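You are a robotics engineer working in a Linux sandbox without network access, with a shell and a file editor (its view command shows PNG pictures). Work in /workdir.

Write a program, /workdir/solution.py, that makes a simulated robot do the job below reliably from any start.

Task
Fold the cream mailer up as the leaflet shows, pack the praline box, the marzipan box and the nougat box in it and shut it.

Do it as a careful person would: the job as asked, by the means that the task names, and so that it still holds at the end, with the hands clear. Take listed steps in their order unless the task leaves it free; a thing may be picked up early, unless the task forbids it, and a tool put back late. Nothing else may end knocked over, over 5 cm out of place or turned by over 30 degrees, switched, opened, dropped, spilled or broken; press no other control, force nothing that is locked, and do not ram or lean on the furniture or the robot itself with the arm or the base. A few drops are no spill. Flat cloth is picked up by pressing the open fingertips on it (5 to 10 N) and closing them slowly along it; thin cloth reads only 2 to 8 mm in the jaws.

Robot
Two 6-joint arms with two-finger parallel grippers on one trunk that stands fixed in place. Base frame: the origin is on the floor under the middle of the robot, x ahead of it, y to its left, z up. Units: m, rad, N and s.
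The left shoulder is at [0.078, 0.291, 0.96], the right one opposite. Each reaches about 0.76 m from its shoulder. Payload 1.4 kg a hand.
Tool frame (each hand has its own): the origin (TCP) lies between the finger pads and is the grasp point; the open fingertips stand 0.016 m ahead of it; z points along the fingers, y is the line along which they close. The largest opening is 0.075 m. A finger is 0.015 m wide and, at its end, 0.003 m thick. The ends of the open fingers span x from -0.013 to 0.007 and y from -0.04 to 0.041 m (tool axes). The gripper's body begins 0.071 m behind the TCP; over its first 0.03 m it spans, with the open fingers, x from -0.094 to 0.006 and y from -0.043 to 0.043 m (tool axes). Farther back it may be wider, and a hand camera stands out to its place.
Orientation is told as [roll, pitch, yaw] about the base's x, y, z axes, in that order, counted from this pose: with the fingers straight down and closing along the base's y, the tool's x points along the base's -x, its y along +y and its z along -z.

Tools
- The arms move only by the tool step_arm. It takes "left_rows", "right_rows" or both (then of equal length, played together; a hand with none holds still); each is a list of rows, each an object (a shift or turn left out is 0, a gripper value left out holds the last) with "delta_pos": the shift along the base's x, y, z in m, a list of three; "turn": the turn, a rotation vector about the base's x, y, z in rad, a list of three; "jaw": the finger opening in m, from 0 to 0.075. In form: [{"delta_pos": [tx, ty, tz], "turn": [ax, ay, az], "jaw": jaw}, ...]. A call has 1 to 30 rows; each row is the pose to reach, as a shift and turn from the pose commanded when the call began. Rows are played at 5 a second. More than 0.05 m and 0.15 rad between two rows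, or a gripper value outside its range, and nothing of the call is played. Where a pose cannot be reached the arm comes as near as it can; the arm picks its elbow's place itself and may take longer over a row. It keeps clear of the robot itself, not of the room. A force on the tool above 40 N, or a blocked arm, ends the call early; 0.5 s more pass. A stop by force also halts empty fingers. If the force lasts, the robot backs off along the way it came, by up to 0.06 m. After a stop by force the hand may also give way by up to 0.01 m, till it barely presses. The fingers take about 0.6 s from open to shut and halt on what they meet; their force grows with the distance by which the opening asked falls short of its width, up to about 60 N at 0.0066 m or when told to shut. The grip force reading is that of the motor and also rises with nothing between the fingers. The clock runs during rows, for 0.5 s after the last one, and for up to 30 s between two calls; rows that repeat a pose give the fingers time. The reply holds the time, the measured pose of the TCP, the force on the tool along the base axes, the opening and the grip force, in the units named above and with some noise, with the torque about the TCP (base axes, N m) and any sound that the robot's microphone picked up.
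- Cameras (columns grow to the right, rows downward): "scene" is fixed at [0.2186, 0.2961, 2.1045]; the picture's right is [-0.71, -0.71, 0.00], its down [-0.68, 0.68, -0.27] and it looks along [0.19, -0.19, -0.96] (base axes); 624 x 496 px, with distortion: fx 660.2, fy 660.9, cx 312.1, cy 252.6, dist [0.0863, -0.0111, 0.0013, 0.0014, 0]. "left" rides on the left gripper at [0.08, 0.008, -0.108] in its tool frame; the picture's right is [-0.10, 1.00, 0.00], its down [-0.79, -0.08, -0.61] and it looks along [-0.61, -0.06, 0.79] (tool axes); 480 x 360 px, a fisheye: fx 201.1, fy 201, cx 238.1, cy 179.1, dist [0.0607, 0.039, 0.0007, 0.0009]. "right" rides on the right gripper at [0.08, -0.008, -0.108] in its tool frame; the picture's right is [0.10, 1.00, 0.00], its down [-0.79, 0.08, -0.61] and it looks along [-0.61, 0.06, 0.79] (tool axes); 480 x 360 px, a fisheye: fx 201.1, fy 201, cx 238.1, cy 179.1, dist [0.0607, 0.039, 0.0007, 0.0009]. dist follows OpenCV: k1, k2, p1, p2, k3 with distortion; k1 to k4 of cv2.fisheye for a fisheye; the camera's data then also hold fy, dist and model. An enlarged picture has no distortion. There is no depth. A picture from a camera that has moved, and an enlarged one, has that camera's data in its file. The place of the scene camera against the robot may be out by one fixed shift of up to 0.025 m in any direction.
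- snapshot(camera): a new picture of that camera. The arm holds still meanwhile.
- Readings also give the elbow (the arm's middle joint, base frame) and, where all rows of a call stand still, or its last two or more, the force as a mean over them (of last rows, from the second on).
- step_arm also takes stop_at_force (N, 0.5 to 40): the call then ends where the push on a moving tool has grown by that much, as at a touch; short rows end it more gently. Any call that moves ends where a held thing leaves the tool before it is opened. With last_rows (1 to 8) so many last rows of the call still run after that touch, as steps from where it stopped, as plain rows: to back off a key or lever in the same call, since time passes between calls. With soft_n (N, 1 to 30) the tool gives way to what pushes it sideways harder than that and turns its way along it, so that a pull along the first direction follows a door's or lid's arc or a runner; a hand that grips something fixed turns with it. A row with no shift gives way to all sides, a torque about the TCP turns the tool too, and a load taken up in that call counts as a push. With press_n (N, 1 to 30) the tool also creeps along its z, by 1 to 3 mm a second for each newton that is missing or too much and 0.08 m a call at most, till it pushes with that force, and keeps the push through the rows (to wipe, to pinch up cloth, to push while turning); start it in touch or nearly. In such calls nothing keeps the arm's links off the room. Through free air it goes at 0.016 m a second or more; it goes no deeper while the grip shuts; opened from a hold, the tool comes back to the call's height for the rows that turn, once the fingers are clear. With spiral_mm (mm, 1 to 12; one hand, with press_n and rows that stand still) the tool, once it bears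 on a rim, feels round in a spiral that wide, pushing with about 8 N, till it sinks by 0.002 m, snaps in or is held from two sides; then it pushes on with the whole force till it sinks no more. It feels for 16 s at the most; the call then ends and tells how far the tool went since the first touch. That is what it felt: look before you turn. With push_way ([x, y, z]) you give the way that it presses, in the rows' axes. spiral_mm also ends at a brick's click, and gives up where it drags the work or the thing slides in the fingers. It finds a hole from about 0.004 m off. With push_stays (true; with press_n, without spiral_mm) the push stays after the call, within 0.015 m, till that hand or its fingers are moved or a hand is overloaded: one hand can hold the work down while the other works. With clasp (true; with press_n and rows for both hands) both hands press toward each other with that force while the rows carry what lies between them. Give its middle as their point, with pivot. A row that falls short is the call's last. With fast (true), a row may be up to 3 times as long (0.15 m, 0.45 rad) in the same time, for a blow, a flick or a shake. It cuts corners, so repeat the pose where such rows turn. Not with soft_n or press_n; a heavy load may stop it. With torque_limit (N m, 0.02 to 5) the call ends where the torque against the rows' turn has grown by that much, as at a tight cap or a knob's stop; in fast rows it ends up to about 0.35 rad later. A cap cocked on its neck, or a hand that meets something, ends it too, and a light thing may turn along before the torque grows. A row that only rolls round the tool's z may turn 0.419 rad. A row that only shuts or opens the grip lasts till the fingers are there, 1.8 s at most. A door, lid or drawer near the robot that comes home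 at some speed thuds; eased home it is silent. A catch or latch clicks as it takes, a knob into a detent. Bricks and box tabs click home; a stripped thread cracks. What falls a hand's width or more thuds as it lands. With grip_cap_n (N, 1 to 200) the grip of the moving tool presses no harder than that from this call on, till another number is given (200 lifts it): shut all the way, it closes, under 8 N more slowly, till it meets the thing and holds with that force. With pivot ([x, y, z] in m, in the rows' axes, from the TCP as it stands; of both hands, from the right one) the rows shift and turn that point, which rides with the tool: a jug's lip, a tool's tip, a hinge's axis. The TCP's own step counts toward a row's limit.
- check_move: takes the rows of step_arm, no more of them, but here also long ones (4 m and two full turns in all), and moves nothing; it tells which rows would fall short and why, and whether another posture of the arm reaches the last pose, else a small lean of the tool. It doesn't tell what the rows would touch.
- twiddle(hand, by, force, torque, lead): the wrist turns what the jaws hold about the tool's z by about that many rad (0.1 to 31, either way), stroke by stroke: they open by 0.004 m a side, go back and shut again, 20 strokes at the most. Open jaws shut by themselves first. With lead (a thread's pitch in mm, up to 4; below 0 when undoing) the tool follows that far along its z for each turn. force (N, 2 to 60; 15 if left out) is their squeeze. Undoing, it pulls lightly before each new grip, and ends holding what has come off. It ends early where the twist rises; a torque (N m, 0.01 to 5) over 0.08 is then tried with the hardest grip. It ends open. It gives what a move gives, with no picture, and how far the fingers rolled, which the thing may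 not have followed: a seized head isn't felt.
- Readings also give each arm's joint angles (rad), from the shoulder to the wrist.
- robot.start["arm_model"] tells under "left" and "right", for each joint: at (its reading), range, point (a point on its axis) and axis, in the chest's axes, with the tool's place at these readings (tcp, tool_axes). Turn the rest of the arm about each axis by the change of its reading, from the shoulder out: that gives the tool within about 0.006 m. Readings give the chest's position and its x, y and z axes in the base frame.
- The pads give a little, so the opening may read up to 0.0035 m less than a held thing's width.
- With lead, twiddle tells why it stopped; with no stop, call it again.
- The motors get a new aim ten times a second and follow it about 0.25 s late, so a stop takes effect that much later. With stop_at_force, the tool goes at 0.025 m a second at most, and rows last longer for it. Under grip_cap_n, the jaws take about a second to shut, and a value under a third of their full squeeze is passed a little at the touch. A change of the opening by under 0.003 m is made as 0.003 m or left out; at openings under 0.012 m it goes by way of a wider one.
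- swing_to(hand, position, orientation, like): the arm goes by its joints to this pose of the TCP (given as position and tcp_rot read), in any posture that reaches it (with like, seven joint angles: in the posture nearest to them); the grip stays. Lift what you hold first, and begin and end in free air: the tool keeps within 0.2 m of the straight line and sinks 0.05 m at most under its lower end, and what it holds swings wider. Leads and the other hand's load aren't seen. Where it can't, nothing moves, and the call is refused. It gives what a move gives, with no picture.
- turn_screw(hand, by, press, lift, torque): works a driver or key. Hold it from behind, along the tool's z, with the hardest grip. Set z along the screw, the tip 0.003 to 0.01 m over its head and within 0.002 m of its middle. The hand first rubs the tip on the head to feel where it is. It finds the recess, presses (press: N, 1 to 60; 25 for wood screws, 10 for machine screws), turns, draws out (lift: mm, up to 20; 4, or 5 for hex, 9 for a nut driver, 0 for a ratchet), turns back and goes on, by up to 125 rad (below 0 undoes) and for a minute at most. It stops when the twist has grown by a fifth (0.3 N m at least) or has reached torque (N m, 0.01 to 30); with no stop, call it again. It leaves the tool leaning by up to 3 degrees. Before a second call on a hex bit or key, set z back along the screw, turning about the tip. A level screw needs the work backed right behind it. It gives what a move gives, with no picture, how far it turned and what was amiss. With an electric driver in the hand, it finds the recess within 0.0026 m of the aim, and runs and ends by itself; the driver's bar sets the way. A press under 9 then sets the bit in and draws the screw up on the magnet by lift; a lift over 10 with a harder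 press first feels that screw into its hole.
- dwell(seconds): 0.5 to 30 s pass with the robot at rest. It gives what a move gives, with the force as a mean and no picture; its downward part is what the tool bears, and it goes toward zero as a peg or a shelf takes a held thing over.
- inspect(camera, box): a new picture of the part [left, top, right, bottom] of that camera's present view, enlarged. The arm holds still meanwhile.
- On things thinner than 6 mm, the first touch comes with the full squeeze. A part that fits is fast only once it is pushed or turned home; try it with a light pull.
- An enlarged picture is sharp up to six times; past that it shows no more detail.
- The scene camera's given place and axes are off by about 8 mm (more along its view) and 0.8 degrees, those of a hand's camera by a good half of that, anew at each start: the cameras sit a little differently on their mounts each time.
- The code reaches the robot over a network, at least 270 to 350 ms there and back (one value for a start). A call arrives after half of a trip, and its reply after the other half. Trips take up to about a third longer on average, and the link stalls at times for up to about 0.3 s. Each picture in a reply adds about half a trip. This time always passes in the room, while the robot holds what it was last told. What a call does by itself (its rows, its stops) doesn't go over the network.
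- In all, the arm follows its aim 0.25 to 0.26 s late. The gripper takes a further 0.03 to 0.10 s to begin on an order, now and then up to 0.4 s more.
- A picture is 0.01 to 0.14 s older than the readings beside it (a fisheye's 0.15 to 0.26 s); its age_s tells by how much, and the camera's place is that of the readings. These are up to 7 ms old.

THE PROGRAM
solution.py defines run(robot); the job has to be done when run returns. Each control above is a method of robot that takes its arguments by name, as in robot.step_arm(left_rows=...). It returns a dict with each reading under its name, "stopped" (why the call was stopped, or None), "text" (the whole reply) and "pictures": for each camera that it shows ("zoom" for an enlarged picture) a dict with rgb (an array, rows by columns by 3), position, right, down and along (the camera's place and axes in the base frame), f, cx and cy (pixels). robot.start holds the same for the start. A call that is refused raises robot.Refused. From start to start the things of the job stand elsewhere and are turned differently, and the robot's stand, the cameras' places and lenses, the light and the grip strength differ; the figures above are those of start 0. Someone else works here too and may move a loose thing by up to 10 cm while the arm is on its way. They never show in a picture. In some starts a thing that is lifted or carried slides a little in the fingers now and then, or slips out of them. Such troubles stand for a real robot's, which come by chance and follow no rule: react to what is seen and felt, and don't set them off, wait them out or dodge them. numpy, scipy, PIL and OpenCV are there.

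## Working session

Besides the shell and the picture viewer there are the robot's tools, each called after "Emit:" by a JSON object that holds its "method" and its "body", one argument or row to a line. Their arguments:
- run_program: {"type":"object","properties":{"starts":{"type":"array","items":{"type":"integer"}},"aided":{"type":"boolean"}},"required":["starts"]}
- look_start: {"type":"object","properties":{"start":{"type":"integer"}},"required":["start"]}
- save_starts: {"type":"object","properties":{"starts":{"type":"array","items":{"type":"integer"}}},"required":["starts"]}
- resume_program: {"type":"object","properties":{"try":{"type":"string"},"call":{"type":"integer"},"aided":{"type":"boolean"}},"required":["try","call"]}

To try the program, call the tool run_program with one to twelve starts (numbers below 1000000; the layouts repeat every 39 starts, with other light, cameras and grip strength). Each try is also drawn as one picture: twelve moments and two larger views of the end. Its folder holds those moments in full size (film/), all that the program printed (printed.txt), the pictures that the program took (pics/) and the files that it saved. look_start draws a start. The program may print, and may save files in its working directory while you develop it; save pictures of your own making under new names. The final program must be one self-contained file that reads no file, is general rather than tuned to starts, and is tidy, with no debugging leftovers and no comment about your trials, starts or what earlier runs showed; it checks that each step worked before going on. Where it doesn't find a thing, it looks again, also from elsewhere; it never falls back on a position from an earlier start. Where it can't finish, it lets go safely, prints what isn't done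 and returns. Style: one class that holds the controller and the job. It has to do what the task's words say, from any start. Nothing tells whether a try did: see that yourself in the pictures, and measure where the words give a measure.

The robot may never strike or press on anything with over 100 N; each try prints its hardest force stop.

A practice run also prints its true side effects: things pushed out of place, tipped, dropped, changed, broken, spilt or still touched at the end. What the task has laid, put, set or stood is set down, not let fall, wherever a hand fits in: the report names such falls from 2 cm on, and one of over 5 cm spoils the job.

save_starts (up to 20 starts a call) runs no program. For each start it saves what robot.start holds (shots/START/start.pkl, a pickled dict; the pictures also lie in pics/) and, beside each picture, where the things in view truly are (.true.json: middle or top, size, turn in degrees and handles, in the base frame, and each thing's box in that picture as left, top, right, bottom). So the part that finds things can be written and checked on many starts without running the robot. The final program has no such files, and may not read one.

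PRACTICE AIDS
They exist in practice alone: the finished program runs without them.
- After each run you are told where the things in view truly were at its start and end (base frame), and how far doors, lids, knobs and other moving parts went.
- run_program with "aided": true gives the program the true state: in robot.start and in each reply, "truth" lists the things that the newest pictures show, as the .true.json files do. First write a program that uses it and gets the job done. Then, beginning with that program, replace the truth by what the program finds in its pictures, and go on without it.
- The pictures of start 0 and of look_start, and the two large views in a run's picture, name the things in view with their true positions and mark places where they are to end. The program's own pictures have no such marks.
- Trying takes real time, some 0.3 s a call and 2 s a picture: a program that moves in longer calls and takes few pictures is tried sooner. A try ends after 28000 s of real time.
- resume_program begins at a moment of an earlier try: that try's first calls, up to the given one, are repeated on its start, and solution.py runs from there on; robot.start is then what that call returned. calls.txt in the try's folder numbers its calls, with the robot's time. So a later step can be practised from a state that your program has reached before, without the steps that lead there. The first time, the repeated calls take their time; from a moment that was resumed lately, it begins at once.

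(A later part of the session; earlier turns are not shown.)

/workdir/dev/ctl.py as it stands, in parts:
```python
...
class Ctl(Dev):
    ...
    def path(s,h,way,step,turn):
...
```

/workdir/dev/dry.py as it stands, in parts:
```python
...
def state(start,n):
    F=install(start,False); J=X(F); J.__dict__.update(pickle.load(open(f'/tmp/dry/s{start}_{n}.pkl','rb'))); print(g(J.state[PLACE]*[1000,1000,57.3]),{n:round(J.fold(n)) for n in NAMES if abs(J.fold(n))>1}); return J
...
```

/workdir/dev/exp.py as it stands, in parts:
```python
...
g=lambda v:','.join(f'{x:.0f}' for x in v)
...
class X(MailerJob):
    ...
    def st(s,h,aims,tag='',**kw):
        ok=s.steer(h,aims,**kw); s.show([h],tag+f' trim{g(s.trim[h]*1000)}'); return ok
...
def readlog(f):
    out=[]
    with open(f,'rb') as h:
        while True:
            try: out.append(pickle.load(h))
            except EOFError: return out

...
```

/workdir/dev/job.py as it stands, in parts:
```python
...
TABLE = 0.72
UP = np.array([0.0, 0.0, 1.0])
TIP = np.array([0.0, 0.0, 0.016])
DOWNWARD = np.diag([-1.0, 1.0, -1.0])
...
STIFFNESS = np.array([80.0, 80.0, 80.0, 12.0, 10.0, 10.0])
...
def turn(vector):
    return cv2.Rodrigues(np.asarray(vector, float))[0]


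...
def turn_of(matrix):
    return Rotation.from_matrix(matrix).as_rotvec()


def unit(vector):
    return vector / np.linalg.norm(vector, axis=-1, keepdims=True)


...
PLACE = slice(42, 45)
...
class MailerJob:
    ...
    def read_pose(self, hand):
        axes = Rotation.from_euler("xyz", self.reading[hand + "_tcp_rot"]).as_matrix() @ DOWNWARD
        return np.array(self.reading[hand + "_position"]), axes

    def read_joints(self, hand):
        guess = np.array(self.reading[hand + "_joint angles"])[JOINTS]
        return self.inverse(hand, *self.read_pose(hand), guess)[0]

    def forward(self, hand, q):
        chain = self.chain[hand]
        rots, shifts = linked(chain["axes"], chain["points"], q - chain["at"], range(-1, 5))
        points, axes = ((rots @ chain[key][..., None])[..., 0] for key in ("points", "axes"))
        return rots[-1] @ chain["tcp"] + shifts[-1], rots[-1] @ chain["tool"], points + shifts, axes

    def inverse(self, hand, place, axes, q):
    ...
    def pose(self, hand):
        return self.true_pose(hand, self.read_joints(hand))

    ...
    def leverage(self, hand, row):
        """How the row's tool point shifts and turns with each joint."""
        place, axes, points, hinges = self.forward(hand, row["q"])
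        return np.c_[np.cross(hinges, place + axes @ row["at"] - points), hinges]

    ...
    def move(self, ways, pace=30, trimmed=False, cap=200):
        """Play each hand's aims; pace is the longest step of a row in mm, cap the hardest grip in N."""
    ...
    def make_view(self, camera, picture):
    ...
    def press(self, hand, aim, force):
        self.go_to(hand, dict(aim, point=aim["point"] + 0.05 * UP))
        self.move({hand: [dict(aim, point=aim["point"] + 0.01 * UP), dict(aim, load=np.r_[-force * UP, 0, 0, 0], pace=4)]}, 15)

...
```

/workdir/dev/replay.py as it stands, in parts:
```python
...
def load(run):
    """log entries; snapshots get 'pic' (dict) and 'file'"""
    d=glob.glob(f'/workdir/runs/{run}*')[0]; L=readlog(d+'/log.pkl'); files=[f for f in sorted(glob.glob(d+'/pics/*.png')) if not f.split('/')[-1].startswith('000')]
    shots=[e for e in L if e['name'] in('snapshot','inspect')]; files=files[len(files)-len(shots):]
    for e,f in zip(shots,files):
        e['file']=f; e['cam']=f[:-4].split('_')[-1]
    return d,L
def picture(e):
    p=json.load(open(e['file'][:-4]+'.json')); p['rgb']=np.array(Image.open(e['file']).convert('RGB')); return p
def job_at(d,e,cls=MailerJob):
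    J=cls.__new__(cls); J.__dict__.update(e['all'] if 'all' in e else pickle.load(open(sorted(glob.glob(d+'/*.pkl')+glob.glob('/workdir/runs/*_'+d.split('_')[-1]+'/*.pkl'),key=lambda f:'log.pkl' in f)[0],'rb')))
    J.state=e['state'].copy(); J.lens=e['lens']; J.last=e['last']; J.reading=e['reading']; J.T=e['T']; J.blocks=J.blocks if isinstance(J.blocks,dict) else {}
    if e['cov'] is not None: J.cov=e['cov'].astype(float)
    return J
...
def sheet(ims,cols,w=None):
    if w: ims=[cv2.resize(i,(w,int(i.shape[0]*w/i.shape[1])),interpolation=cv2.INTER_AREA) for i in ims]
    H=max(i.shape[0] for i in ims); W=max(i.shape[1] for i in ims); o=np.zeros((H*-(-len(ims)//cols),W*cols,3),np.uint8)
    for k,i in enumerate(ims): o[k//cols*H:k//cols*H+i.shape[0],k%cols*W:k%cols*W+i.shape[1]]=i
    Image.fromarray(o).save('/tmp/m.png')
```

```bash
cd /workdir; export OMP_NUM_THREADS=1; cat > /tmp/t.py <<'E'
import sys; sys.path.insert(0,'/workdir/dev')
from replay import *
rows=[]
for d in sorted(glob.glob('/workdir/runs/0[3-5]*')):
    try: L=readlog(d+'/log.pkl')
    except Exception: continue
    prev=None
    for e in L:
        if e['name']!='step_arm' or 'all' not in e: continue
        try: J=job_at(d,e,X)
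        except Exception: continue
        old=J.reading; J.reading=dict(J.reading,**e['reply']); st=e['reply']['stopped'] or ''
        for h in HANDS:
            try:
                p,R=J.read_pose(h); ps,Rs=e['sent'][h]; q=J.read_joints(h); qs=J.inverse(h,ps,Rs,q)[0]
            except Exception: continue
            dist=np.linalg.norm(p-ps)*1000; b='blocked' in st and h in st
            if b:
                J.reading=old; p0=J.read_pose(h)[0]; q0=J.read_joints(h); J.reading=dict(old,**e['reply'])
                print('BLOCK',d[-11:],e['call'],h,st[:18],f'after {dist:.0f} before {np.linalg.norm(p0-ps)*1000:.0f} ang {np.linalg.norm(turn_of(R@Rs.T)):.2f}',g((qs-q)*1000),g((qs-q0)*1000))
            elif not st: rows.append((dist,np.linalg.norm(turn_of(R@Rs.T)),d[-11:],e['call'],h,g((qs-q)*1000)))
for r in sorted(rows,reverse=True)[:14]: print(f'{r[0]:.0f} {r[1]:.2f}',*r[2:])
print()
for r in sorted(rows,key=lambda r:-r[1])[:6]: print(f'{r[0]:.0f} {r[1]:.2f}',*r[2:])
E
python3 /tmp/t.py
```

```text
BLOCK 036_start12 98 right stopped in row 7 ( after 145 before 137 ang 0.53 52,91,49,316,-126,91 87,125,97,132,-12,77
BLOCK 036_start12 100 right stopped in row 12  after 166 before 175 ang 0.60 31,91,64,415,-45,55 75,193,65,235,-53,94
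BLOCK 037_start12 61 right stopped in row 4 ( after 129 before 126 ang 0.42 49,-70,-38,-285,-132,68 49,-73,-71,-202,-109,56
BLOCK 038_start12 61 right stopped in row 4 ( after 100 before 99 ang 0.32 41,-54,-37,-207,-99,57 41,-67,-48,-153,-76,46
BLOCK 042_start12 138 right stopped in row 11  after 171 before 215 ang 0.46 7,163,63,214,166,-27 5,278,68,117,149,-36
BLOCK /053_start0 57 right stopped in row 4 ( after 84 before 80 ang 0.26 39,-40,-37,-146,-92,48 40,-43,-56,-91,-73,41
BLOCK /053_start0 73 right stopped in row 4 ( after 88 before 86 ang 0.27 37,-52,-28,-163,-86,38 40,-55,-56,-92,-56,33
141 0.34 032_start12 38 right 2,142,78,105,84,-27
141 0.34 032_start12 37 right 2,142,78,105,84,-27
141 0.34 032_start12 36 right 2,143,77,106,84,-27
141 0.34 032_start12 34 right 2,143,77,106,84,-27
141 0.34 031_start12 31 right 2,143,77,106,84,-27
141 0.34 031_start12 30 right 2,143,77,106,84,-27
141 0.34 031_start12 29 right 2,143,77,106,84,-27
141 0.34 032_start12 30 right 2,143,76,106,84,-27
141 0.34 032_start12 29 right 2,143,76,106,84,-27
140 0.34 032_start12 28 right 2,143,77,106,84,-27
140 0.34 032_start12 33 right 2,143,77,106,84,-27
140 0.34 032_start12 32 right 2,143,77,106,84,-27
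140 0.34 032_start12 31 right 2,143,76,106,84,-27
140 0.34 031_start12 28 right 2,143,76,106,84,-27

21 0.54 033_start12 82 left 193,295,-456,510,501,462
103 0.37 036_start12 96 right 47,63,48,189,-104,66
99 0.34 040_start12 115 right 16,78,27,228,23,17
140 0.34 031_start12 28 right 2,143,76,106,84,-27
141 0.34 031_start12 29 right 2,143,77,106,84,-27
141 0.34 031_start12 30 right 2,143,77,106,84,-27
```

```bash
cd /workdir; export OMP_NUM_THREADS=1; cat > /tmp/t.py <<'E'
import sys; sys.path.insert(0,'/workdir/dev')
from replay import *
for run,h,calls in (('053_start0','right',(55,56,57,72,73)),('053_start12','right',(55,56,57,58)),('053_start19','right',(78,79)),('037_start12','right',(59,60,61,62,63)),('038_start12','right',(59,60,61,62,63)),('039_start12','right',(59,60,61,62,63)),('036_start12','right',(96,97,98,99,100))):
    d,L=load(run); prev=None
    for e in L:
        if e['name']!='step_arm': continue
        J=job_at(d,e,X); J.reading=dict(J.reading,**e['reply']); p,R=J.read_pose(h); ps,Rs=e['sent'][h]
        if e['call'] in calls and prev:
            dc=ps-prev[1]; dp=p-prev[0]
            print(run[:3],run[9:],e['call'],'err',g((ps-p)*1000),'cmd moved',g(dc*1000),'tool moved',g(dp*1000),'along',round(dc@dp/np.linalg.norm(dc)*1000),(e['reply']['stopped'] or '')[:70])
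        prev=(p,ps)
E
python3 /tmp/t.py; sed -n '55,58p' runs/053_start0/calls.txt | cut -c1-300
```

```text
053 0 55 err -4,42,-1 cmd moved -5,55,-15 tool moved -4,13,-20 along 18 
053 0 56 err 13,57,53 cmd moved 18,16,61 tool moved 1,0,7 along 7 
053 0 57 err 14,64,52 cmd moved -3,1,2 tool moved -3,-6,3 along 3 stopped in row 4 (right hand): the arm was blocked (hand on something 
053 0 72 err -4,40,-2 cmd moved -6,52,-16 tool moved -7,4,-24 along 12 
053 0 73 err 18,64,58 cmd moved 19,17,64 tool moved -4,-7,5 along 2 stopped in row 4 (right hand): the arm was blocked (hand on something 
053 12 55 err 9,38,4 cmd moved 10,51,-11 tool moved 1,10,-20 along 14 
053 12 56 err 23,52,49 cmd moved 15,14,53 tool moved 1,1,8 along 8 
053 12 57 err 20,50,41 cmd moved -2,0,3 tool moved 0,2,10 along 8 
053 12 58 err 12,42,15 cmd moved -7,-3,-16 tool moved 1,4,10 along -11 
053 19 78 err 25,53,51 cmd moved 16,14,57 tool moved 2,1,8 along 8 
053 19 79 err 23,53,47 cmd moved -1,1,3 tool moved 0,1,7 along 6 
037 12 60 err 19,71,27 cmd moved 17,87,10 tool moved -2,13,-22 along 10 
037 12 61 err 36,94,80 cmd moved 13,15,60 tool moved -4,-9,6 along 3 stopped in row 4 (right hand): the arm was blocked (hand on something 
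037 12 62 err -4,-5,10 cmd moved 1,-3,-3 tool moved 41,95,68 along -110 
038 12 60 err 13,53,13 cmd moved 11,68,-4 tool moved -0,11,-23 along 12 
038 12 61 err 29,74,61 cmd moved 14,14,55 tool moved -3,-7,7 along 4 stopped in row 4 (right hand): the arm was blocked (hand on something 
038 12 62 err -3,-10,5 cmd moved -27,-81,-29 tool moved 4,3,26 along -12 
55 147.4 s step_arm
56 149.1 s step_arm
57 151.3 s step_arm
58 153.2 s step_arm/tmp/t.py:10: RuntimeWarning: invalid value encountered in scalar divide
  print(run[:3],run[9:],e['call'],'err',g((ps-p)*1000),'cmd moved',g(dc*1000),'tool moved',g(dp*1000),'along',round(dc@dp/np.linalg.norm(dc)*1000),(e['reply']['stopped'] or '')[:70])
Traceback (most recent call last):
  File "/tmp/t.py", line 10, in <module>
    print(run[:3],run[9:],e['call'],'err',g((ps-p)*1000),'cmd moved',g(dc*1000),'tool moved',g(dp*1000),'along',round(dc@dp/np.linalg.norm(dc)*1000),(e['reply']['stopped'] or '')[:70])
                                                                                                                ~~~~~^^^^^^^^^^^^^^^^^^^^^^^^^^^^^^^
ValueError: cannot convert float NaN to integer
```

```bash
cd /workdir; export OMP_NUM_THREADS=1; cat > /tmp/t.py <<'E'
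import sys; sys.path.insert(0,'/workdir/dev')
from replay import *
for d in sorted(glob.glob('/workdir/runs/0[3-5]*')):
    try: L=readlog(d+'/log.pkl')
    except Exception: continue
    prev={}; t0=0
    for e in L:
        if e['name']!='step_arm' or 'all' not in e: continue
        J=job_at(d,e,X); J.reading=dict(J.reading,**e['reply'])
        for h in HANDS:
            p,R=J.read_pose(h); ps,Rs=e['sent'][h]
            if h in prev and np.linalg.norm(ps-prev[h][1])>1e-5 and np.linalg.norm(ps-p)>0.078 and d[-11:-8]>='036':
                print(d[-11:-8],d[-2:],e['call'],h[0],f"{np.linalg.norm(ps-p)*1000:.0f}",'err',g((ps-p)*1000),'tool',g((ps-p)@R*1000),'before',f"{np.linalg.norm(prev[h][0]-prev[h][1])*1000:.0f}",'moved',f"{np.linalg.norm(p-prev[h][0])*1000:.0f}",f"dt {J.reading['clock']-t0:.1f}",(e['reply']['stopped'] or '')[11:50])
            prev[h]=(p,ps)
        t0=J.reading['clock']
E
python3 /tmp/t.py
```

```text
036 12 96 r 103 err -71,-16,-73 tool 63,79,-19 before 57 moved 18 dt 3.1 
036 12 98 r 145 err -88,-28,-111 tool 91,104,-44 before 103 moved 9 dt 3.3 row 7 (right hand): the arm was blocked
036 12 100 r 166 err -77,-55,-136 tool 118,93,-68 before 145 moved 25 dt 4.3 row 12 (right hand): the arm was blocke
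037 12 57 l 105 err -64,15,-82 tool 80,4,69 before 5 moved 55 dt 3.2 
037 12 60 r 78 err 19,71,27 tool 1,77,-11 before 6 moved 26 dt 4.2 
037 12 61 r 129 err 36,94,80 tool -21,112,-60 before 78 moved 12 dt 2.2 row 4 (right hand): the arm was blocked
038 12 57 l 90 err -53,12,-72 tool 67,2,61 before 5 moved 52 dt 3.1 
038 12 61 r 100 err 29,74,61 tool -16,89,-44 before 56 moved 11 dt 2.2 row 4 (right hand): the arm was blocked
039 12 57 l 84 err -48,11,-68 tool 61,2,58 before 6 moved 53 dt 2.8 
040 12 109 r 81 err -55,-21,-55 tool 55,58,-15 before 47 moved 33 dt 3.3 
040 12 111 r 82 err -48,-27,-60 tool 61,52,-13 before 81 moved 19 dt 2.9 
040 12 113 r 99 err -47,-41,-77 tool 80,55,-16 before 82 moved 12 dt 2.8 
040 12 115 r 99 err -45,-46,-75 tool 80,54,-19 before 99 moved 11 dt 2.3 
042 12 138 r 171 err -73,-88,-128 tool -82,-146,38 before 6 moved 51 dt 3.5 row 11 (right hand): the arm was blocke
047 12 226 r 88 err -29,-36,-75 tool 47,-44,60 before 57 moved 2 dt 1.9 
047 12 227 r 126 err -46,-58,-102 tool 70,-69,78 before 88 moved 6 dt 1.9 
050 12 363 l 79 err -62,-41,-27 tool 23,73,19 before 73 moved 2 dt 1.3 
052 12 50 l 80 err -44,9,-66 tool 55,0,58 before 7 moved 59 dt 2.9 
052 12 116 r 126 err -53,-69,-90 tool 78,-93,34 before 6 moved 55 dt 3.1 
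052 12 120 r 110 err -54,-57,-77 tool 74,-76,27 before 126 moved 2 dt 3.8 
053 12 52 l 79 err -43,14,-65 tool 48,27,57 before 6 moved 54 dt 2.9 
053 12 87 r 106 err -32,-30,-96 tool 90,53,-19 before 72 moved 18 dt 1.3 row 3 (left hand): the force on the too
053 12 149 r 117 err -45,-69,-84 tool 113,-9,28 before 19 moved 36 dt 3.1 
053 12 156 r 107 err -49,-58,-76 tool 104,-0,27 before 117 moved 1 dt 4.4 
053 19 47 l 79 err 3,77,-20 tool -6,77,17 before 26 moved 195 dt 4.4 row 18 (left hand): the force on the to
053 19 47 r 118 err -97,52,-43 tool 30,110,32 before 52 moved 181 dt 4.4 row 18 (left hand): the force on the to
053 19 74 l 81 err -47,13,-65 tool 55,24,55 before 5 moved 51 dt 2.9 
053 19 133 r 82 err -2,-38,-73 tool 81,5,-11 before 59 moved 9 dt 1.5 row 4 (left hand): the force on the too
```

```bash
cd /workdir; cp solution.py dev/sol_full.py; cat > solution.py <<'E'
import sys; sys.path.insert(0,'/workdir/dev')
from exp import *
import traceback
def run(robot):
    sys.stdout=open('out.txt','w',buffering=1)
    J=X(robot); h='left'; J.state[PLACE]=0.42,0.167,-1.47
    def command(hand,row):
        give=J.leverage(hand,row)@row['load']/STIFFNESS
        return J.forward(hand,row['q']+give)[:2]
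    J.command=command
    rad=unit(np.array([.36,.25,0])); tan=np.cross(UP,rad)
    for name,dist,lean,F0,dF,rows in (('out',.43,0,-14*UP,rad*1.5,3),('out2',.43,0,-14*UP,rad*1.5,1),('in',.43,0,-14*UP,-rad*1.5,3),('tan',.43,0,-14*UP,tan*1.5,3),('out-lean',.5,25,-8*UP+4*rad,rad*1.5+.5*UP,3),('down',.43,0,-14*UP,-3*UP,3),('down-lean',.52,30,-11*UP,-3*UP,3)):
        p=np.array([.06,.3,TABLE])+dist*rad; ax=turn(UP*np.arctan2(rad[1],rad[0]))@turn(np.radians([0,-lean,0]))@DOWNWARD
        a=dict(point=p,axes=ax,jaw=0.0)
        J.move({h:[dict(a,point=p+.07*UP)]}); J.move({h:[dict(a,point=p-.004*UP,pace=10),dict(a,point=p-.004*UP,rows=2)]})
        pl,ax=J.pose(h); a=dict(point=pl+ax@TIP,axes=ax,jaw=0.0); print('==',name)
        for i in range(0,11):
            F=F0+dF*(i+(2 if name[:3]!='dow' else 0))
            try: J.move({h:[dict(a,load=np.r_[F,0,0,0],rows=rows)]})
            except Setback as e:
                print('  STOP',g([F@rad,F@tan,F[2]]),g(J.leverage(h,dict(q=q,at=TIP))[:,:3]@F/STIFFNESS*1000),str(e)[:75]); break
            q=J.read_joints(h); qs=J.inverse(h,*J.sent[h],q)[0]; pp,R=J.read_pose(h); ft=-np.array(J.reading[h+'_ft_force']); tip=J.pose(h); tip=tip[0]+tip[1]@TIP
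            last=f"  {g([F@rad,F@tan,F[2]])} ft {g([ft@rad,ft@tan,ft[2]])} d {g((qs-q)*1000)} err {np.linalg.norm(J.sent[h][0]-pp)*1000:.0f} dz {(J.sent[h][0]-pp)[2]*1000:.0f} ang {np.linalg.norm(turn_of(R@J.sent[h][1].T)):.2f} slid {np.linalg.norm(tip-a['point'])*1000:.0f}"
            print(last)
            if np.linalg.norm(tip-a['point'])>.04 or np.linalg.norm(ft)>33: break
        pl,ax=J.pose(h); J.move({h:[dict(point=pl+ax@TIP,axes=ax,rows=3),dict(point=pl+ax@TIP+.07*UP,axes=ax)]})
E
```

```text
(no output)
```

Emit:
{"method": "run_program", "body": {
  "starts": [12]
}}

```text
start 12: the program crashed; ended at 5 s after 1 calls; force stops 0; side effects: none; picture: runs/054_start12/film.png
truly, at the start (base frame, m): cream mailer middle [0.421, 0.167, 0.721], turned -84.0 degrees; praline box middle [0.623, -0.085, 0.739], turned -102.0 degrees; cream mailer inside top [0.425, 0.168, 0.723], turned -84.0 degrees; marzipan box middle [0.607, -0.161, 0.738], turned -102.0 degrees; nougat box middle [0.59, -0.237, 0.738], turned -102.0 degrees; cream mailer front wall middle [0.336, 0.158, 0.721], turned to 0.0 degrees (shut 90.0, open 0.0); cream mailer right front ear middle [0.348, 0.05, 0.721], turned to -0.0 degrees (shut 90.0, open 0.0); cream mailer right outer wall middle [0.433, 0.048, 0.721], turned to -0.0 degrees (shut 90.0, open 0.0); cream mailer left front ear middle [0.326, 0.267, 0.721], turned to -0.0 degrees (shut 90.0, open 0.0); cream mailer right wall top middle [0.437, 0.013, 0.721], turned to 0.0 degrees (shut 90.0, open 0.0); cream mailer right inner wall middle [0.441, -0.021, 0.721], turned to 0.0 degrees (shut 90.0, open 0.0); cream mailer left outer wall middle [0.408, 0.287, 0.721], turned to -0.0 degrees (shut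 90.0, open 0.0); cream mailer back wall middle [0.506, 0.176, 0.721], turned to -0.0 degrees (shut 90.0, open 0.0); cream mailer right back ear middle [0.516, 0.068, 0.721], turned to 0.0 degrees (shut 90.0, open 0.0); cream mailer left wall top middle [0.405, 0.321, 0.721], turned to 0.0 degrees (shut 90.0, open 0.0); cream mailer left back ear middle [0.493, 0.284, 0.721], turned to 0.0 degrees (shut 90.0, open 0.0)
truly, at the end (base frame, m): cream mailer middle [0.421, 0.167, 0.721], turned -84.0 degrees; praline box middle [0.623, -0.085, 0.739], turned -102.0 degrees; cream mailer inside top [0.425, 0.168, 0.723], turned -84.0 degrees; marzipan box middle [0.607, -0.161, 0.738], turned -102.0 degrees; nougat box middle [0.59, -0.237, 0.738], turned -102.0 degrees; cream mailer left inner wall middle [0.401, 0.355, 0.721], turned to 0.0 degrees (shut 90.0, open 0.0); cream mailer left wall top middle [0.405, 0.321, 0.721], turned to 0.0 degrees (shut 90.0, open 0.0); cream mailer left outer wall middle [0.408, 0.287, 0.721], turned to -0.0 degrees (shut 90.0, open 0.0); cream mailer left back ear middle [0.493, 0.284, 0.721], turned to 0.0 degrees (shut 90.0, open 0.0); cream mailer left front ear middle [0.326, 0.267, 0.721], turned to -0.0 degrees (shut 90.0, open 0.0); cream mailer left lid wing middle [0.579, 0.285, 0.721], turned to 0.0 degrees (shut 90.0, open 0.0); cream mailer back wall middle [0.506, 0.176, 0.721], turned to -0.0 degrees (shut 90.0, open 0.0); cream mailer front wall middle [0.336, 0.158, 0.721], turned to 0.0 degrees (shut 90.0, open 0.0); cream mailer lid middle [0.589, 0.185, 0.721], turned to -0.0 degrees (shut 90.0, open 0.0); cream mailer tuck flap middle [0.669, 0.193, 0.721], turned to -0.0 degrees (shut 90.0, open 0.0)
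truly, parts that move: cream mailer front wall turns from 90 (shut) to 0 (open) degrees: 0 at the start, 0 to 0 on the way, 0 at the end; cream mailer right front ear turns from 90 (shut) to 0 (open) degrees: -0 at the start, -0 to -0 on the way, -0 at the end; cream mailer right outer wall turns from 90 (shut) to 0 (open) degrees: -0 at the start, -0 to -0 on the way, -0 at the end; cream mailer left front ear turns from 90 (shut) to 0 (open) degrees: -0 at the start, -0 to -0 on the way, -0 at the end; cream mailer right wall top turns from 90 (shut) to 0 (open) degrees: 0 at the start, 0 to 0 on the way, 0 at the end; cream mailer right inner wall turns from 90 (shut) to 0 (open) degrees: 0 at the start, 0 to 0 on the way, 0 at the end; cream mailer left outer wall turns from 90 (shut) to 0 (open) degrees: -0 at the start, -0 to -0 on the way, -0 at the end; cream mailer back wall turns from 90 (shut) to 0 (open) degrees: -0 at the start, -0 to -0 on the way, -0 at the end
Traceback (most recent call last):
  File "solution.py", line 15, in run
    J.move({h:[dict(a,point=p+.07*UP)]}); J.move({h:[dict(a,point=p-.004*UP,pace=10),dict(a,point=p-.004*UP,rows=2)]})
    ~~~~~~^^^^^^^^^^^^^^^^^^^^^^^^^^^^^^
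  File "/workdir/dev/job.py", line 407, in move
    self.play(steps[first:first + 30], cap)
    ~~~~~~~~~^^^^^^^^^^^^^^^^^^^^^^^^^^^^^^
  File "/workdir/dev/job.py", line 454, in play
    self.reading = self.robot.step_arm(**calls, grip_cap_n=GENTLE if self.carried else cap)
                   ~~~~~~~~~~~~~~~~~~~^^^^^^^^^^^^^^^^^^^^^^^^^^^^^^^^^^^^^^^^^^^^^^^^^^^^^
  File "/workdir/dev/exp.py", line 14, in call
    with open('log.pkl','ab') as f: pickle.dump(dict(call=J.calls,name=name,reply={k:v for k,v in r.items() if k!='pictures'},state=J.state.copy(),cov=J.cov.astype(np.float32) if name=='snapshot' else None,lens=J.lens,sent=dict(J.sent),last=dict(J.last),T=dict(J.T),reading={k:v for k,v in J.reading.items() if k not in('pictures','text','truth','arm_model')},tag=J.tag,all={k:v for k,v in J.__dict__.items() if k not in('robot','reading')}|dict(reading={k:v for k,v in J.reading.items() if k!='pictures'})),f)
                                    ~~~~~~~~~~~^^^^^^^^^^^^^^^^^^^^^^^^^^^^^^^^^^^^^^^^^^^^^^^^^^^^^^^^^^^^^^^^^^^^^^^^^^^^^^^^^^^^^^^^^^^^^^^^^^^^^^^^^^^^^^^^^^^^^^^^^^^^^^^^^^^^^^^^^^^^^^^^^^^^^^^^^^^^^^^^^^^^^^^^^^^^^^^^^^^^^^^^^^^^^^^^^^^^^^^^^^^^^^^^^^^^^^^^^^^^^^^^^^^^^^^^^^^^^^^^^^^^^^^^^^^^^^^^^^^^^^^^^^^^^^^^^^^^^^^^^^^^^^^^^^^^^^^^^^^^^^^^^^^^^^^^^^^^^^^^^^^^^^^^^^^^^^^^^^^^^^^^^^^^^^^^^^^^^^^^^^^^^^^^^^^^^^^^^^^^^^^^^^^^^^^^^^^^^^^^^^^^^^^^^^^^^^^^^^^^^^^^^^^^^^^^^^^^^^^^^^^^^^^^^^^^^^^^^^^^^^^
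AttributeError: Can't get local object 'run.<locals>.command'
```

```bash
cd /workdir; cat runs/054_start12/out.txt
```

```text
(no output)
```

```bash
cd /workdir; python3 - <<'E'
s=open('solution.py').read()
s=s.replace('def command(hand,row):','def command(J,hand,row):').replace('J.command=command','X.command=command')
open('solution.py','w').write(s)
E
```

```text
(no output)
```

Emit:
{"method": "run_program", "body": {
  "starts": [12],
  "aided": true
}}

```text
start 12: the program ran to its end; ended at 160 s after 79 calls; force stops 0; side effects: none; picture: runs/055_start12/film.png
truly, at the start (base frame, m): cream mailer middle [0.421, 0.167, 0.721], turned -84.0 degrees; praline box middle [0.623, -0.085, 0.739], turned -102.0 degrees; cream mailer inside top [0.425, 0.168, 0.723], turned -84.0 degrees; marzipan box middle [0.607, -0.161, 0.738], turned -102.0 degrees; nougat box middle [0.59, -0.237, 0.738], turned -102.0 degrees; cream mailer front wall middle [0.336, 0.158, 0.721], turned to 0.0 degrees (shut 90.0, open 0.0); cream mailer right front ear middle [0.348, 0.05, 0.721], turned to -0.0 degrees (shut 90.0, open 0.0); cream mailer right outer wall middle [0.433, 0.048, 0.721], turned to -0.0 degrees (shut 90.0, open 0.0); cream mailer left front ear middle [0.326, 0.267, 0.721], turned to -0.0 degrees (shut 90.0, open 0.0); cream mailer right wall top middle [0.437, 0.013, 0.721], turned to 0.0 degrees (shut 90.0, open 0.0); cream mailer right inner wall middle [0.441, -0.021, 0.721], turned to 0.0 degrees (shut 90.0, open 0.0); cream mailer left outer wall middle [0.408, 0.287, 0.721], turned to -0.0 degrees (shut 90.0, open 0.0); cream mailer back wall middle [0.506, 0.176, 0.721], turned to -0.0 degrees (shut 90.0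, open 0.0); cream mailer right back ear middle [0.516, 0.068, 0.721], turned to 0.0 degrees (shut 90.0, open 0.0); cream mailer left wall top middle [0.405, 0.321, 0.721], turned to 0.0 degrees (shut 90.0, open 0.0); cream mailer left back ear middle [0.493, 0.284, 0.721], turned to 0.0 degrees (shut 90.0, open 0.0)
truly, at the end (base frame, m): cream mailer middle [0.421, 0.167, 0.721], turned -84.0 degrees; praline box middle [0.623, -0.085, 0.739], turned -102.0 degrees; cream mailer inside top [0.425, 0.168, 0.723], turned -84.0 degrees; marzipan box middle [0.607, -0.161, 0.738], turned -102.0 degrees; nougat box middle [0.59, -0.237, 0.738], turned -102.0 degrees; cream mailer left inner wall middle [0.401, 0.355, 0.721], turned to 0.0 degrees (shut 90.0, open 0.0); cream mailer left wall top middle [0.405, 0.321, 0.721], turned to 0.0 degrees (shut 90.0, open 0.0); cream mailer left back ear middle [0.493, 0.284, 0.721], turned to 0.0 degrees (shut 90.0, open 0.0); cream mailer left outer wall middle [0.408, 0.287, 0.721], turned to -0.0 degrees (shut 90.0, open 0.0); cream mailer left lid wing middle [0.579, 0.285, 0.721], turned to 0.0 degrees (shut 90.0, open 0.0); cream mailer left front ear middle [0.326, 0.267, 0.721], turned to -0.0 degrees (shut 90.0, open 0.0); cream mailer back wall middle [0.506, 0.176, 0.721], turned to -0.0 degrees (shut 90.0, open 0.0); cream mailer lid middle [0.589, 0.185, 0.721], turned to -0.0 degrees (shut 90.0, open 0.0); cream mailer tuck flap middle [0.669, 0.193, 0.721], turned to -0.0 degrees (shut 90.0, open 0.0)
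truly, parts that move: cream mailer front wall turns from 90 (shut) to 0 (open) degrees: 0 at the start, 0 to 0 on the way, 0 at the end; cream mailer right front ear turns from 90 (shut) to 0 (open) degrees: -0 at the start, -0 to -0 on the way, -0 at the end; cream mailer right outer wall turns from 90 (shut) to 0 (open) degrees: -0 at the start, -0 to -0 on the way, -0 at the end; cream mailer left front ear turns from 90 (shut) to 0 (open) degrees: -0 at the start, -0 to -0 on the way, -0 at the end; cream mailer right wall top turns from 90 (shut) to 0 (open) degrees: 0 at the start, 0 to 0 on the way, 0 at the end; cream mailer right inner wall turns from 90 (shut) to 0 (open) degrees: 0 at the start, 0 to 0 on the way, 0 at the end; cream mailer left outer wall turns from 90 (shut) to 0 (open) degrees: -0 at the start, -0 to -0 on the way, -0 at the end; cream mailer back wall turns from 90 (shut) to 0 (open) degrees: -0 at the start, -0 to -0 on the way, -0 at the end
```

```bash
cd /workdir; cat runs/055_start12/out.txt
```

```text
== out
  3,0,-14 ft 2,-1,-12 d -1,57,12,-90,0,1 err 30 dz -29 ang 0.02 slid 5
  4,-0,-14 ft -1,0,-12 d -1,53,5,-121,0,1 err 31 dz -27 ang 0.06 slid 5
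  6,0,-14 ft 5,-1,-10 d 0,47,2,-155,2,2 err 36 dz -24 ang 0.11 slid 5
  7,0,-14 ft 4,0,-11 d -0,43,-6,-185,1,2 err 43 dz -21 ang 0.15 slid 6
  9,-0,-14 ft 4,0,-11 d -2,38,-12,-217,0,1 err 51 dz -18 ang 0.19 slid 6
  10,0,-14 ft 11,1,-10 d -2,34,-16,-242,1,2 err 59 dz -14 ang 0.22 slid 7
  12,0,-14 ft 9,0,-11 d -1,29,-18,-263,2,2 err 65 dz -9 ang 0.25 slid 11
  13,0,-14 ft 6,-0,-11 d -1,25,-19,-259,1,1 err 64 dz -5 ang 0.25 slid 23
  15,0,-14 ft 6,-0,-8 d -2,23,-23,-213,1,2 err 54 dz -0 ang 0.21 slid 44
== out2
  3,0,-14 ft 5,1,-12 d 1,55,16,-102,-1,1 err 30 dz -30 ang 0.03 slid 4
  4,-0,-14 ft 5,-0,-11 d 0,51,9,-132,-1,0 err 32 dz -28 ang 0.07 slid 4
  6,0,-14 ft 5,-1,-12 d -1,48,1,-162,-1,1 err 37 dz -25 ang 0.11 slid 4
  7,0,-14 ft 5,-0,-13 d -2,43,-6,-193,-1,-0 err 44 dz -22 ang 0.16 slid 4
  9,-0,-14 ft 4,-0,-11 d -3,39,-11,-224,-1,1 err 53 dz -18 ang 0.20 slid 5
  10,0,-14 ft 7,-1,-11 d -2,34,-17,-256,-2,-0 err 62 dz -14 ang 0.24 slid 4
  12,0,-14 ft 8,0,-12 d -1,31,-26,-283,1,3 err 72 dz -10 ang 0.28 slid 5
  13,0,-14 ft 10,1,-12 d -1,28,-32,-300,1,1 err 78 dz -5 ang 0.30 slid 9
  15,0,-14 ft 10,0,-12 d -3,25,-35,-305,-1,1 err 81 dz 0 ang 0.32 slid 17
  16,0,-14 ft 3,-1,-1 d -2,12,-7,-34,1,2 err 8 dz -2 ang 0.03 slid 105
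== in
  -3,-0,-14 ft -4,0,-13 d 1,74,37,18,-4,-2 err 49 dz -34 ang 0.13 slid 7
  -4,0,-14 ft -5,0,-14 d 0,78,44,47,-4,-2 err 57 dz -33 ang 0.17 slid 8
  -6,-0,-14 ft -4,-1,-12 d 1,83,49,79,-4,-2 err 65 dz -33 ang 0.21 slid 8
  -7,-0,-14 ft -5,1,-12 d 1,87,57,109,-4,-1 err 74 dz -32 ang 0.25 slid 8
  -9,0,-14 ft -6,-0,-13 d 0,92,58,143,-4,-2 err 82 dz -30 ang 0.29 slid 10
  -10,-0,-14 ft -7,-0,-13 d 0,94,68,169,-4,-2 err 90 dz -28 ang 0.33 slid 11
  -12,-0,-14 ft -12,0,-13 d 0,100,69,202,-4,-4 err 98 dz -25 ang 0.37 slid 13
  -13,-0,-14 ft -9,-0,-13 d -1,100,78,204,-6,-4 err 100 dz -23 ang 0.38 slid 20
  -15,-0,-14 ft -8,0,-12 d -1,100,84,196,-6,-3 err 98 dz -20 ang 0.38 slid 31
  STOP -16,-0,-14 -0,117,103,264,-3,1 stopped in row 4 (left hand): the arm was blocked (hand on something outsid
== tan
  -0,3,-14 ft -0,2,-14 d -13,69,28,-46,47,-12 err 41 dz -35 ang 0.07 slid 3
  -0,4,-14 ft 1,4,-13 d -21,68,31,-47,72,-18 err 44 dz -34 ang 0.09 slid 4
  -0,6,-14 ft -2,5,-15 d -28,70,28,-44,98,-23 err 48 dz -34 ang 0.11 slid 4
  -0,7,-14 ft 3,7,-13 d -35,70,27,-44,123,-29 err 52 dz -33 ang 0.13 slid 5
  -0,9,-14 ft -0,7,-14 d -42,70,28,-44,150,-35 err 57 dz -32 ang 0.16 slid 5
  -0,10,-14 ft -2,9,-13 d -50,71,27,-44,175,-41 err 63 dz -32 ang 0.18 slid 6
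  -0,12,-14 ft 0,10,-12 d -57,69,30,-45,195,-47 err 68 dz -31 ang 0.20 slid 8
  -0,14,-14 ft -1,10,-15 d -63,69,30,-44,208,-44 err 71 dz -29 ang 0.22 slid 12
  -0,15,-14 ft -0,10,-13 d -62,67,30,-40,173,-38 err 65 dz -28 ang 0.18 slid 28
  -0,16,-14 ft 2,8,-12 d -50,63,31,-33,130,-30 err 55 dz -27 ang 0.15 slid 49
== out-lean
  7,0,-7 ft 2,-1,-1 d 2,15,-10,-25,-4,1 err 7 dz -3 ang 0.02 slid 20
  8,-0,-6 ft 4,0,0 d 2,4,-6,-21,-1,3 err 7 dz 2 ang 0.02 slid 34
  10,0,-6 ft 1,-0,0 d 2,-3,-7,-24,-1,3 err 11 dz 6 ang 0.03 slid 45
== down
  0,0,-14 ft -1,-0,-14 d 2,67,28,-47,-2,2 err 37 dz -34 ang 0.05 slid 3
  0,0,-17 ft 2,-0,-17 d 2,82,34,-57,-2,1 err 45 dz -41 ang 0.06 slid 3
  0,0,-20 ft 1,0,-18 d 2,94,44,-70,-3,3 err 53 dz -48 ang 0.07 slid 4
  0,0,-23 ft -1,-0,-22 d 1,111,46,-76,-5,2 err 61 dz -55 ang 0.08 slid 5
  0,0,-26 ft 0,-0,-25 d 1,125,53,-88,-6,2 err 70 dz -62 ang 0.09 slid 5
  0,0,-29 ft -0,-0,-27 d 2,140,55,-97,-6,3 err 77 dz -69 ang 0.10 slid 6
  0,0,-32 ft 2,-0,-30 d 2,150,66,-114,-6,3 err 84 dz -75 ang 0.10 slid 8
  0,0,-35 ft -1,-0,-31 d 2,156,72,-125,-7,3 err 88 dz -78 ang 0.10 slid 12
  STOP 0,0,-38 0,191,81,-161,-7,2 stopped in row 4 (left hand): the arm was blocked (hand on something outsid
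== down-lean
  0,0,-11 ft 6,-0,-16 d 2,66,41,84,-2,-0 err 71 dz -47 ang 0.19 slid 3
  0,0,-14 ft 5,-0,-19 d 1,83,52,108,-3,1 err 89 dz -58 ang 0.24 slid 4
  0,0,-17 ft 4,1,-23 d 2,101,63,130,-4,1 err 107 dz -68 ang 0.30 slid 5
  0,0,-20 ft 4,-0,-25 d 1,118,75,149,-7,2 err 124 dz -76 ang 0.34 slid 7
  0,0,-23 ft 5,-1,-26 d 1,130,85,166,-7,1 err 137 dz -81 ang 0.38 slid 13
  0,0,-26 ft 4,-0,-28 d 2,143,96,189,-7,2 err 153 dz -86 ang 0.43 slid 17
  STOP 0,0,-29 0,180,103,208,-4,1 stopped in row 4 (left hand): the arm was blocked (hand on something outsid
```

```bash
cd /workdir; cp dev/sol_full.py solution.py
export OMP_NUM_THREADS=1; cat > /tmp/t.py <<'E'
import sys; sys.path.insert(0,'/workdir/dev')
from replay import *
ims=[]
for r in ('053_start19','053_start0','053_start12'):
    d,L=load(r); S=[e for e in L if e['name']=='snapshot' and e['cam']=='left' and e['call']<42]
    for e in S[-3:-1]:
        J=job_at(d,e,X); v=J.make_view('left',picture(e)); print(e['call'],g(v['place']*1000)); ims.append(v['rgb'])
sheet([ims[i] for i in (1,3,5,0,2,4)],3)
E
python3 /tmp/t.py
```

```text
30 343,241,998
32 236,309,1100
32 240,305,1099
34 266,175,1027
32 238,311,1089
34 270,182,1017
```

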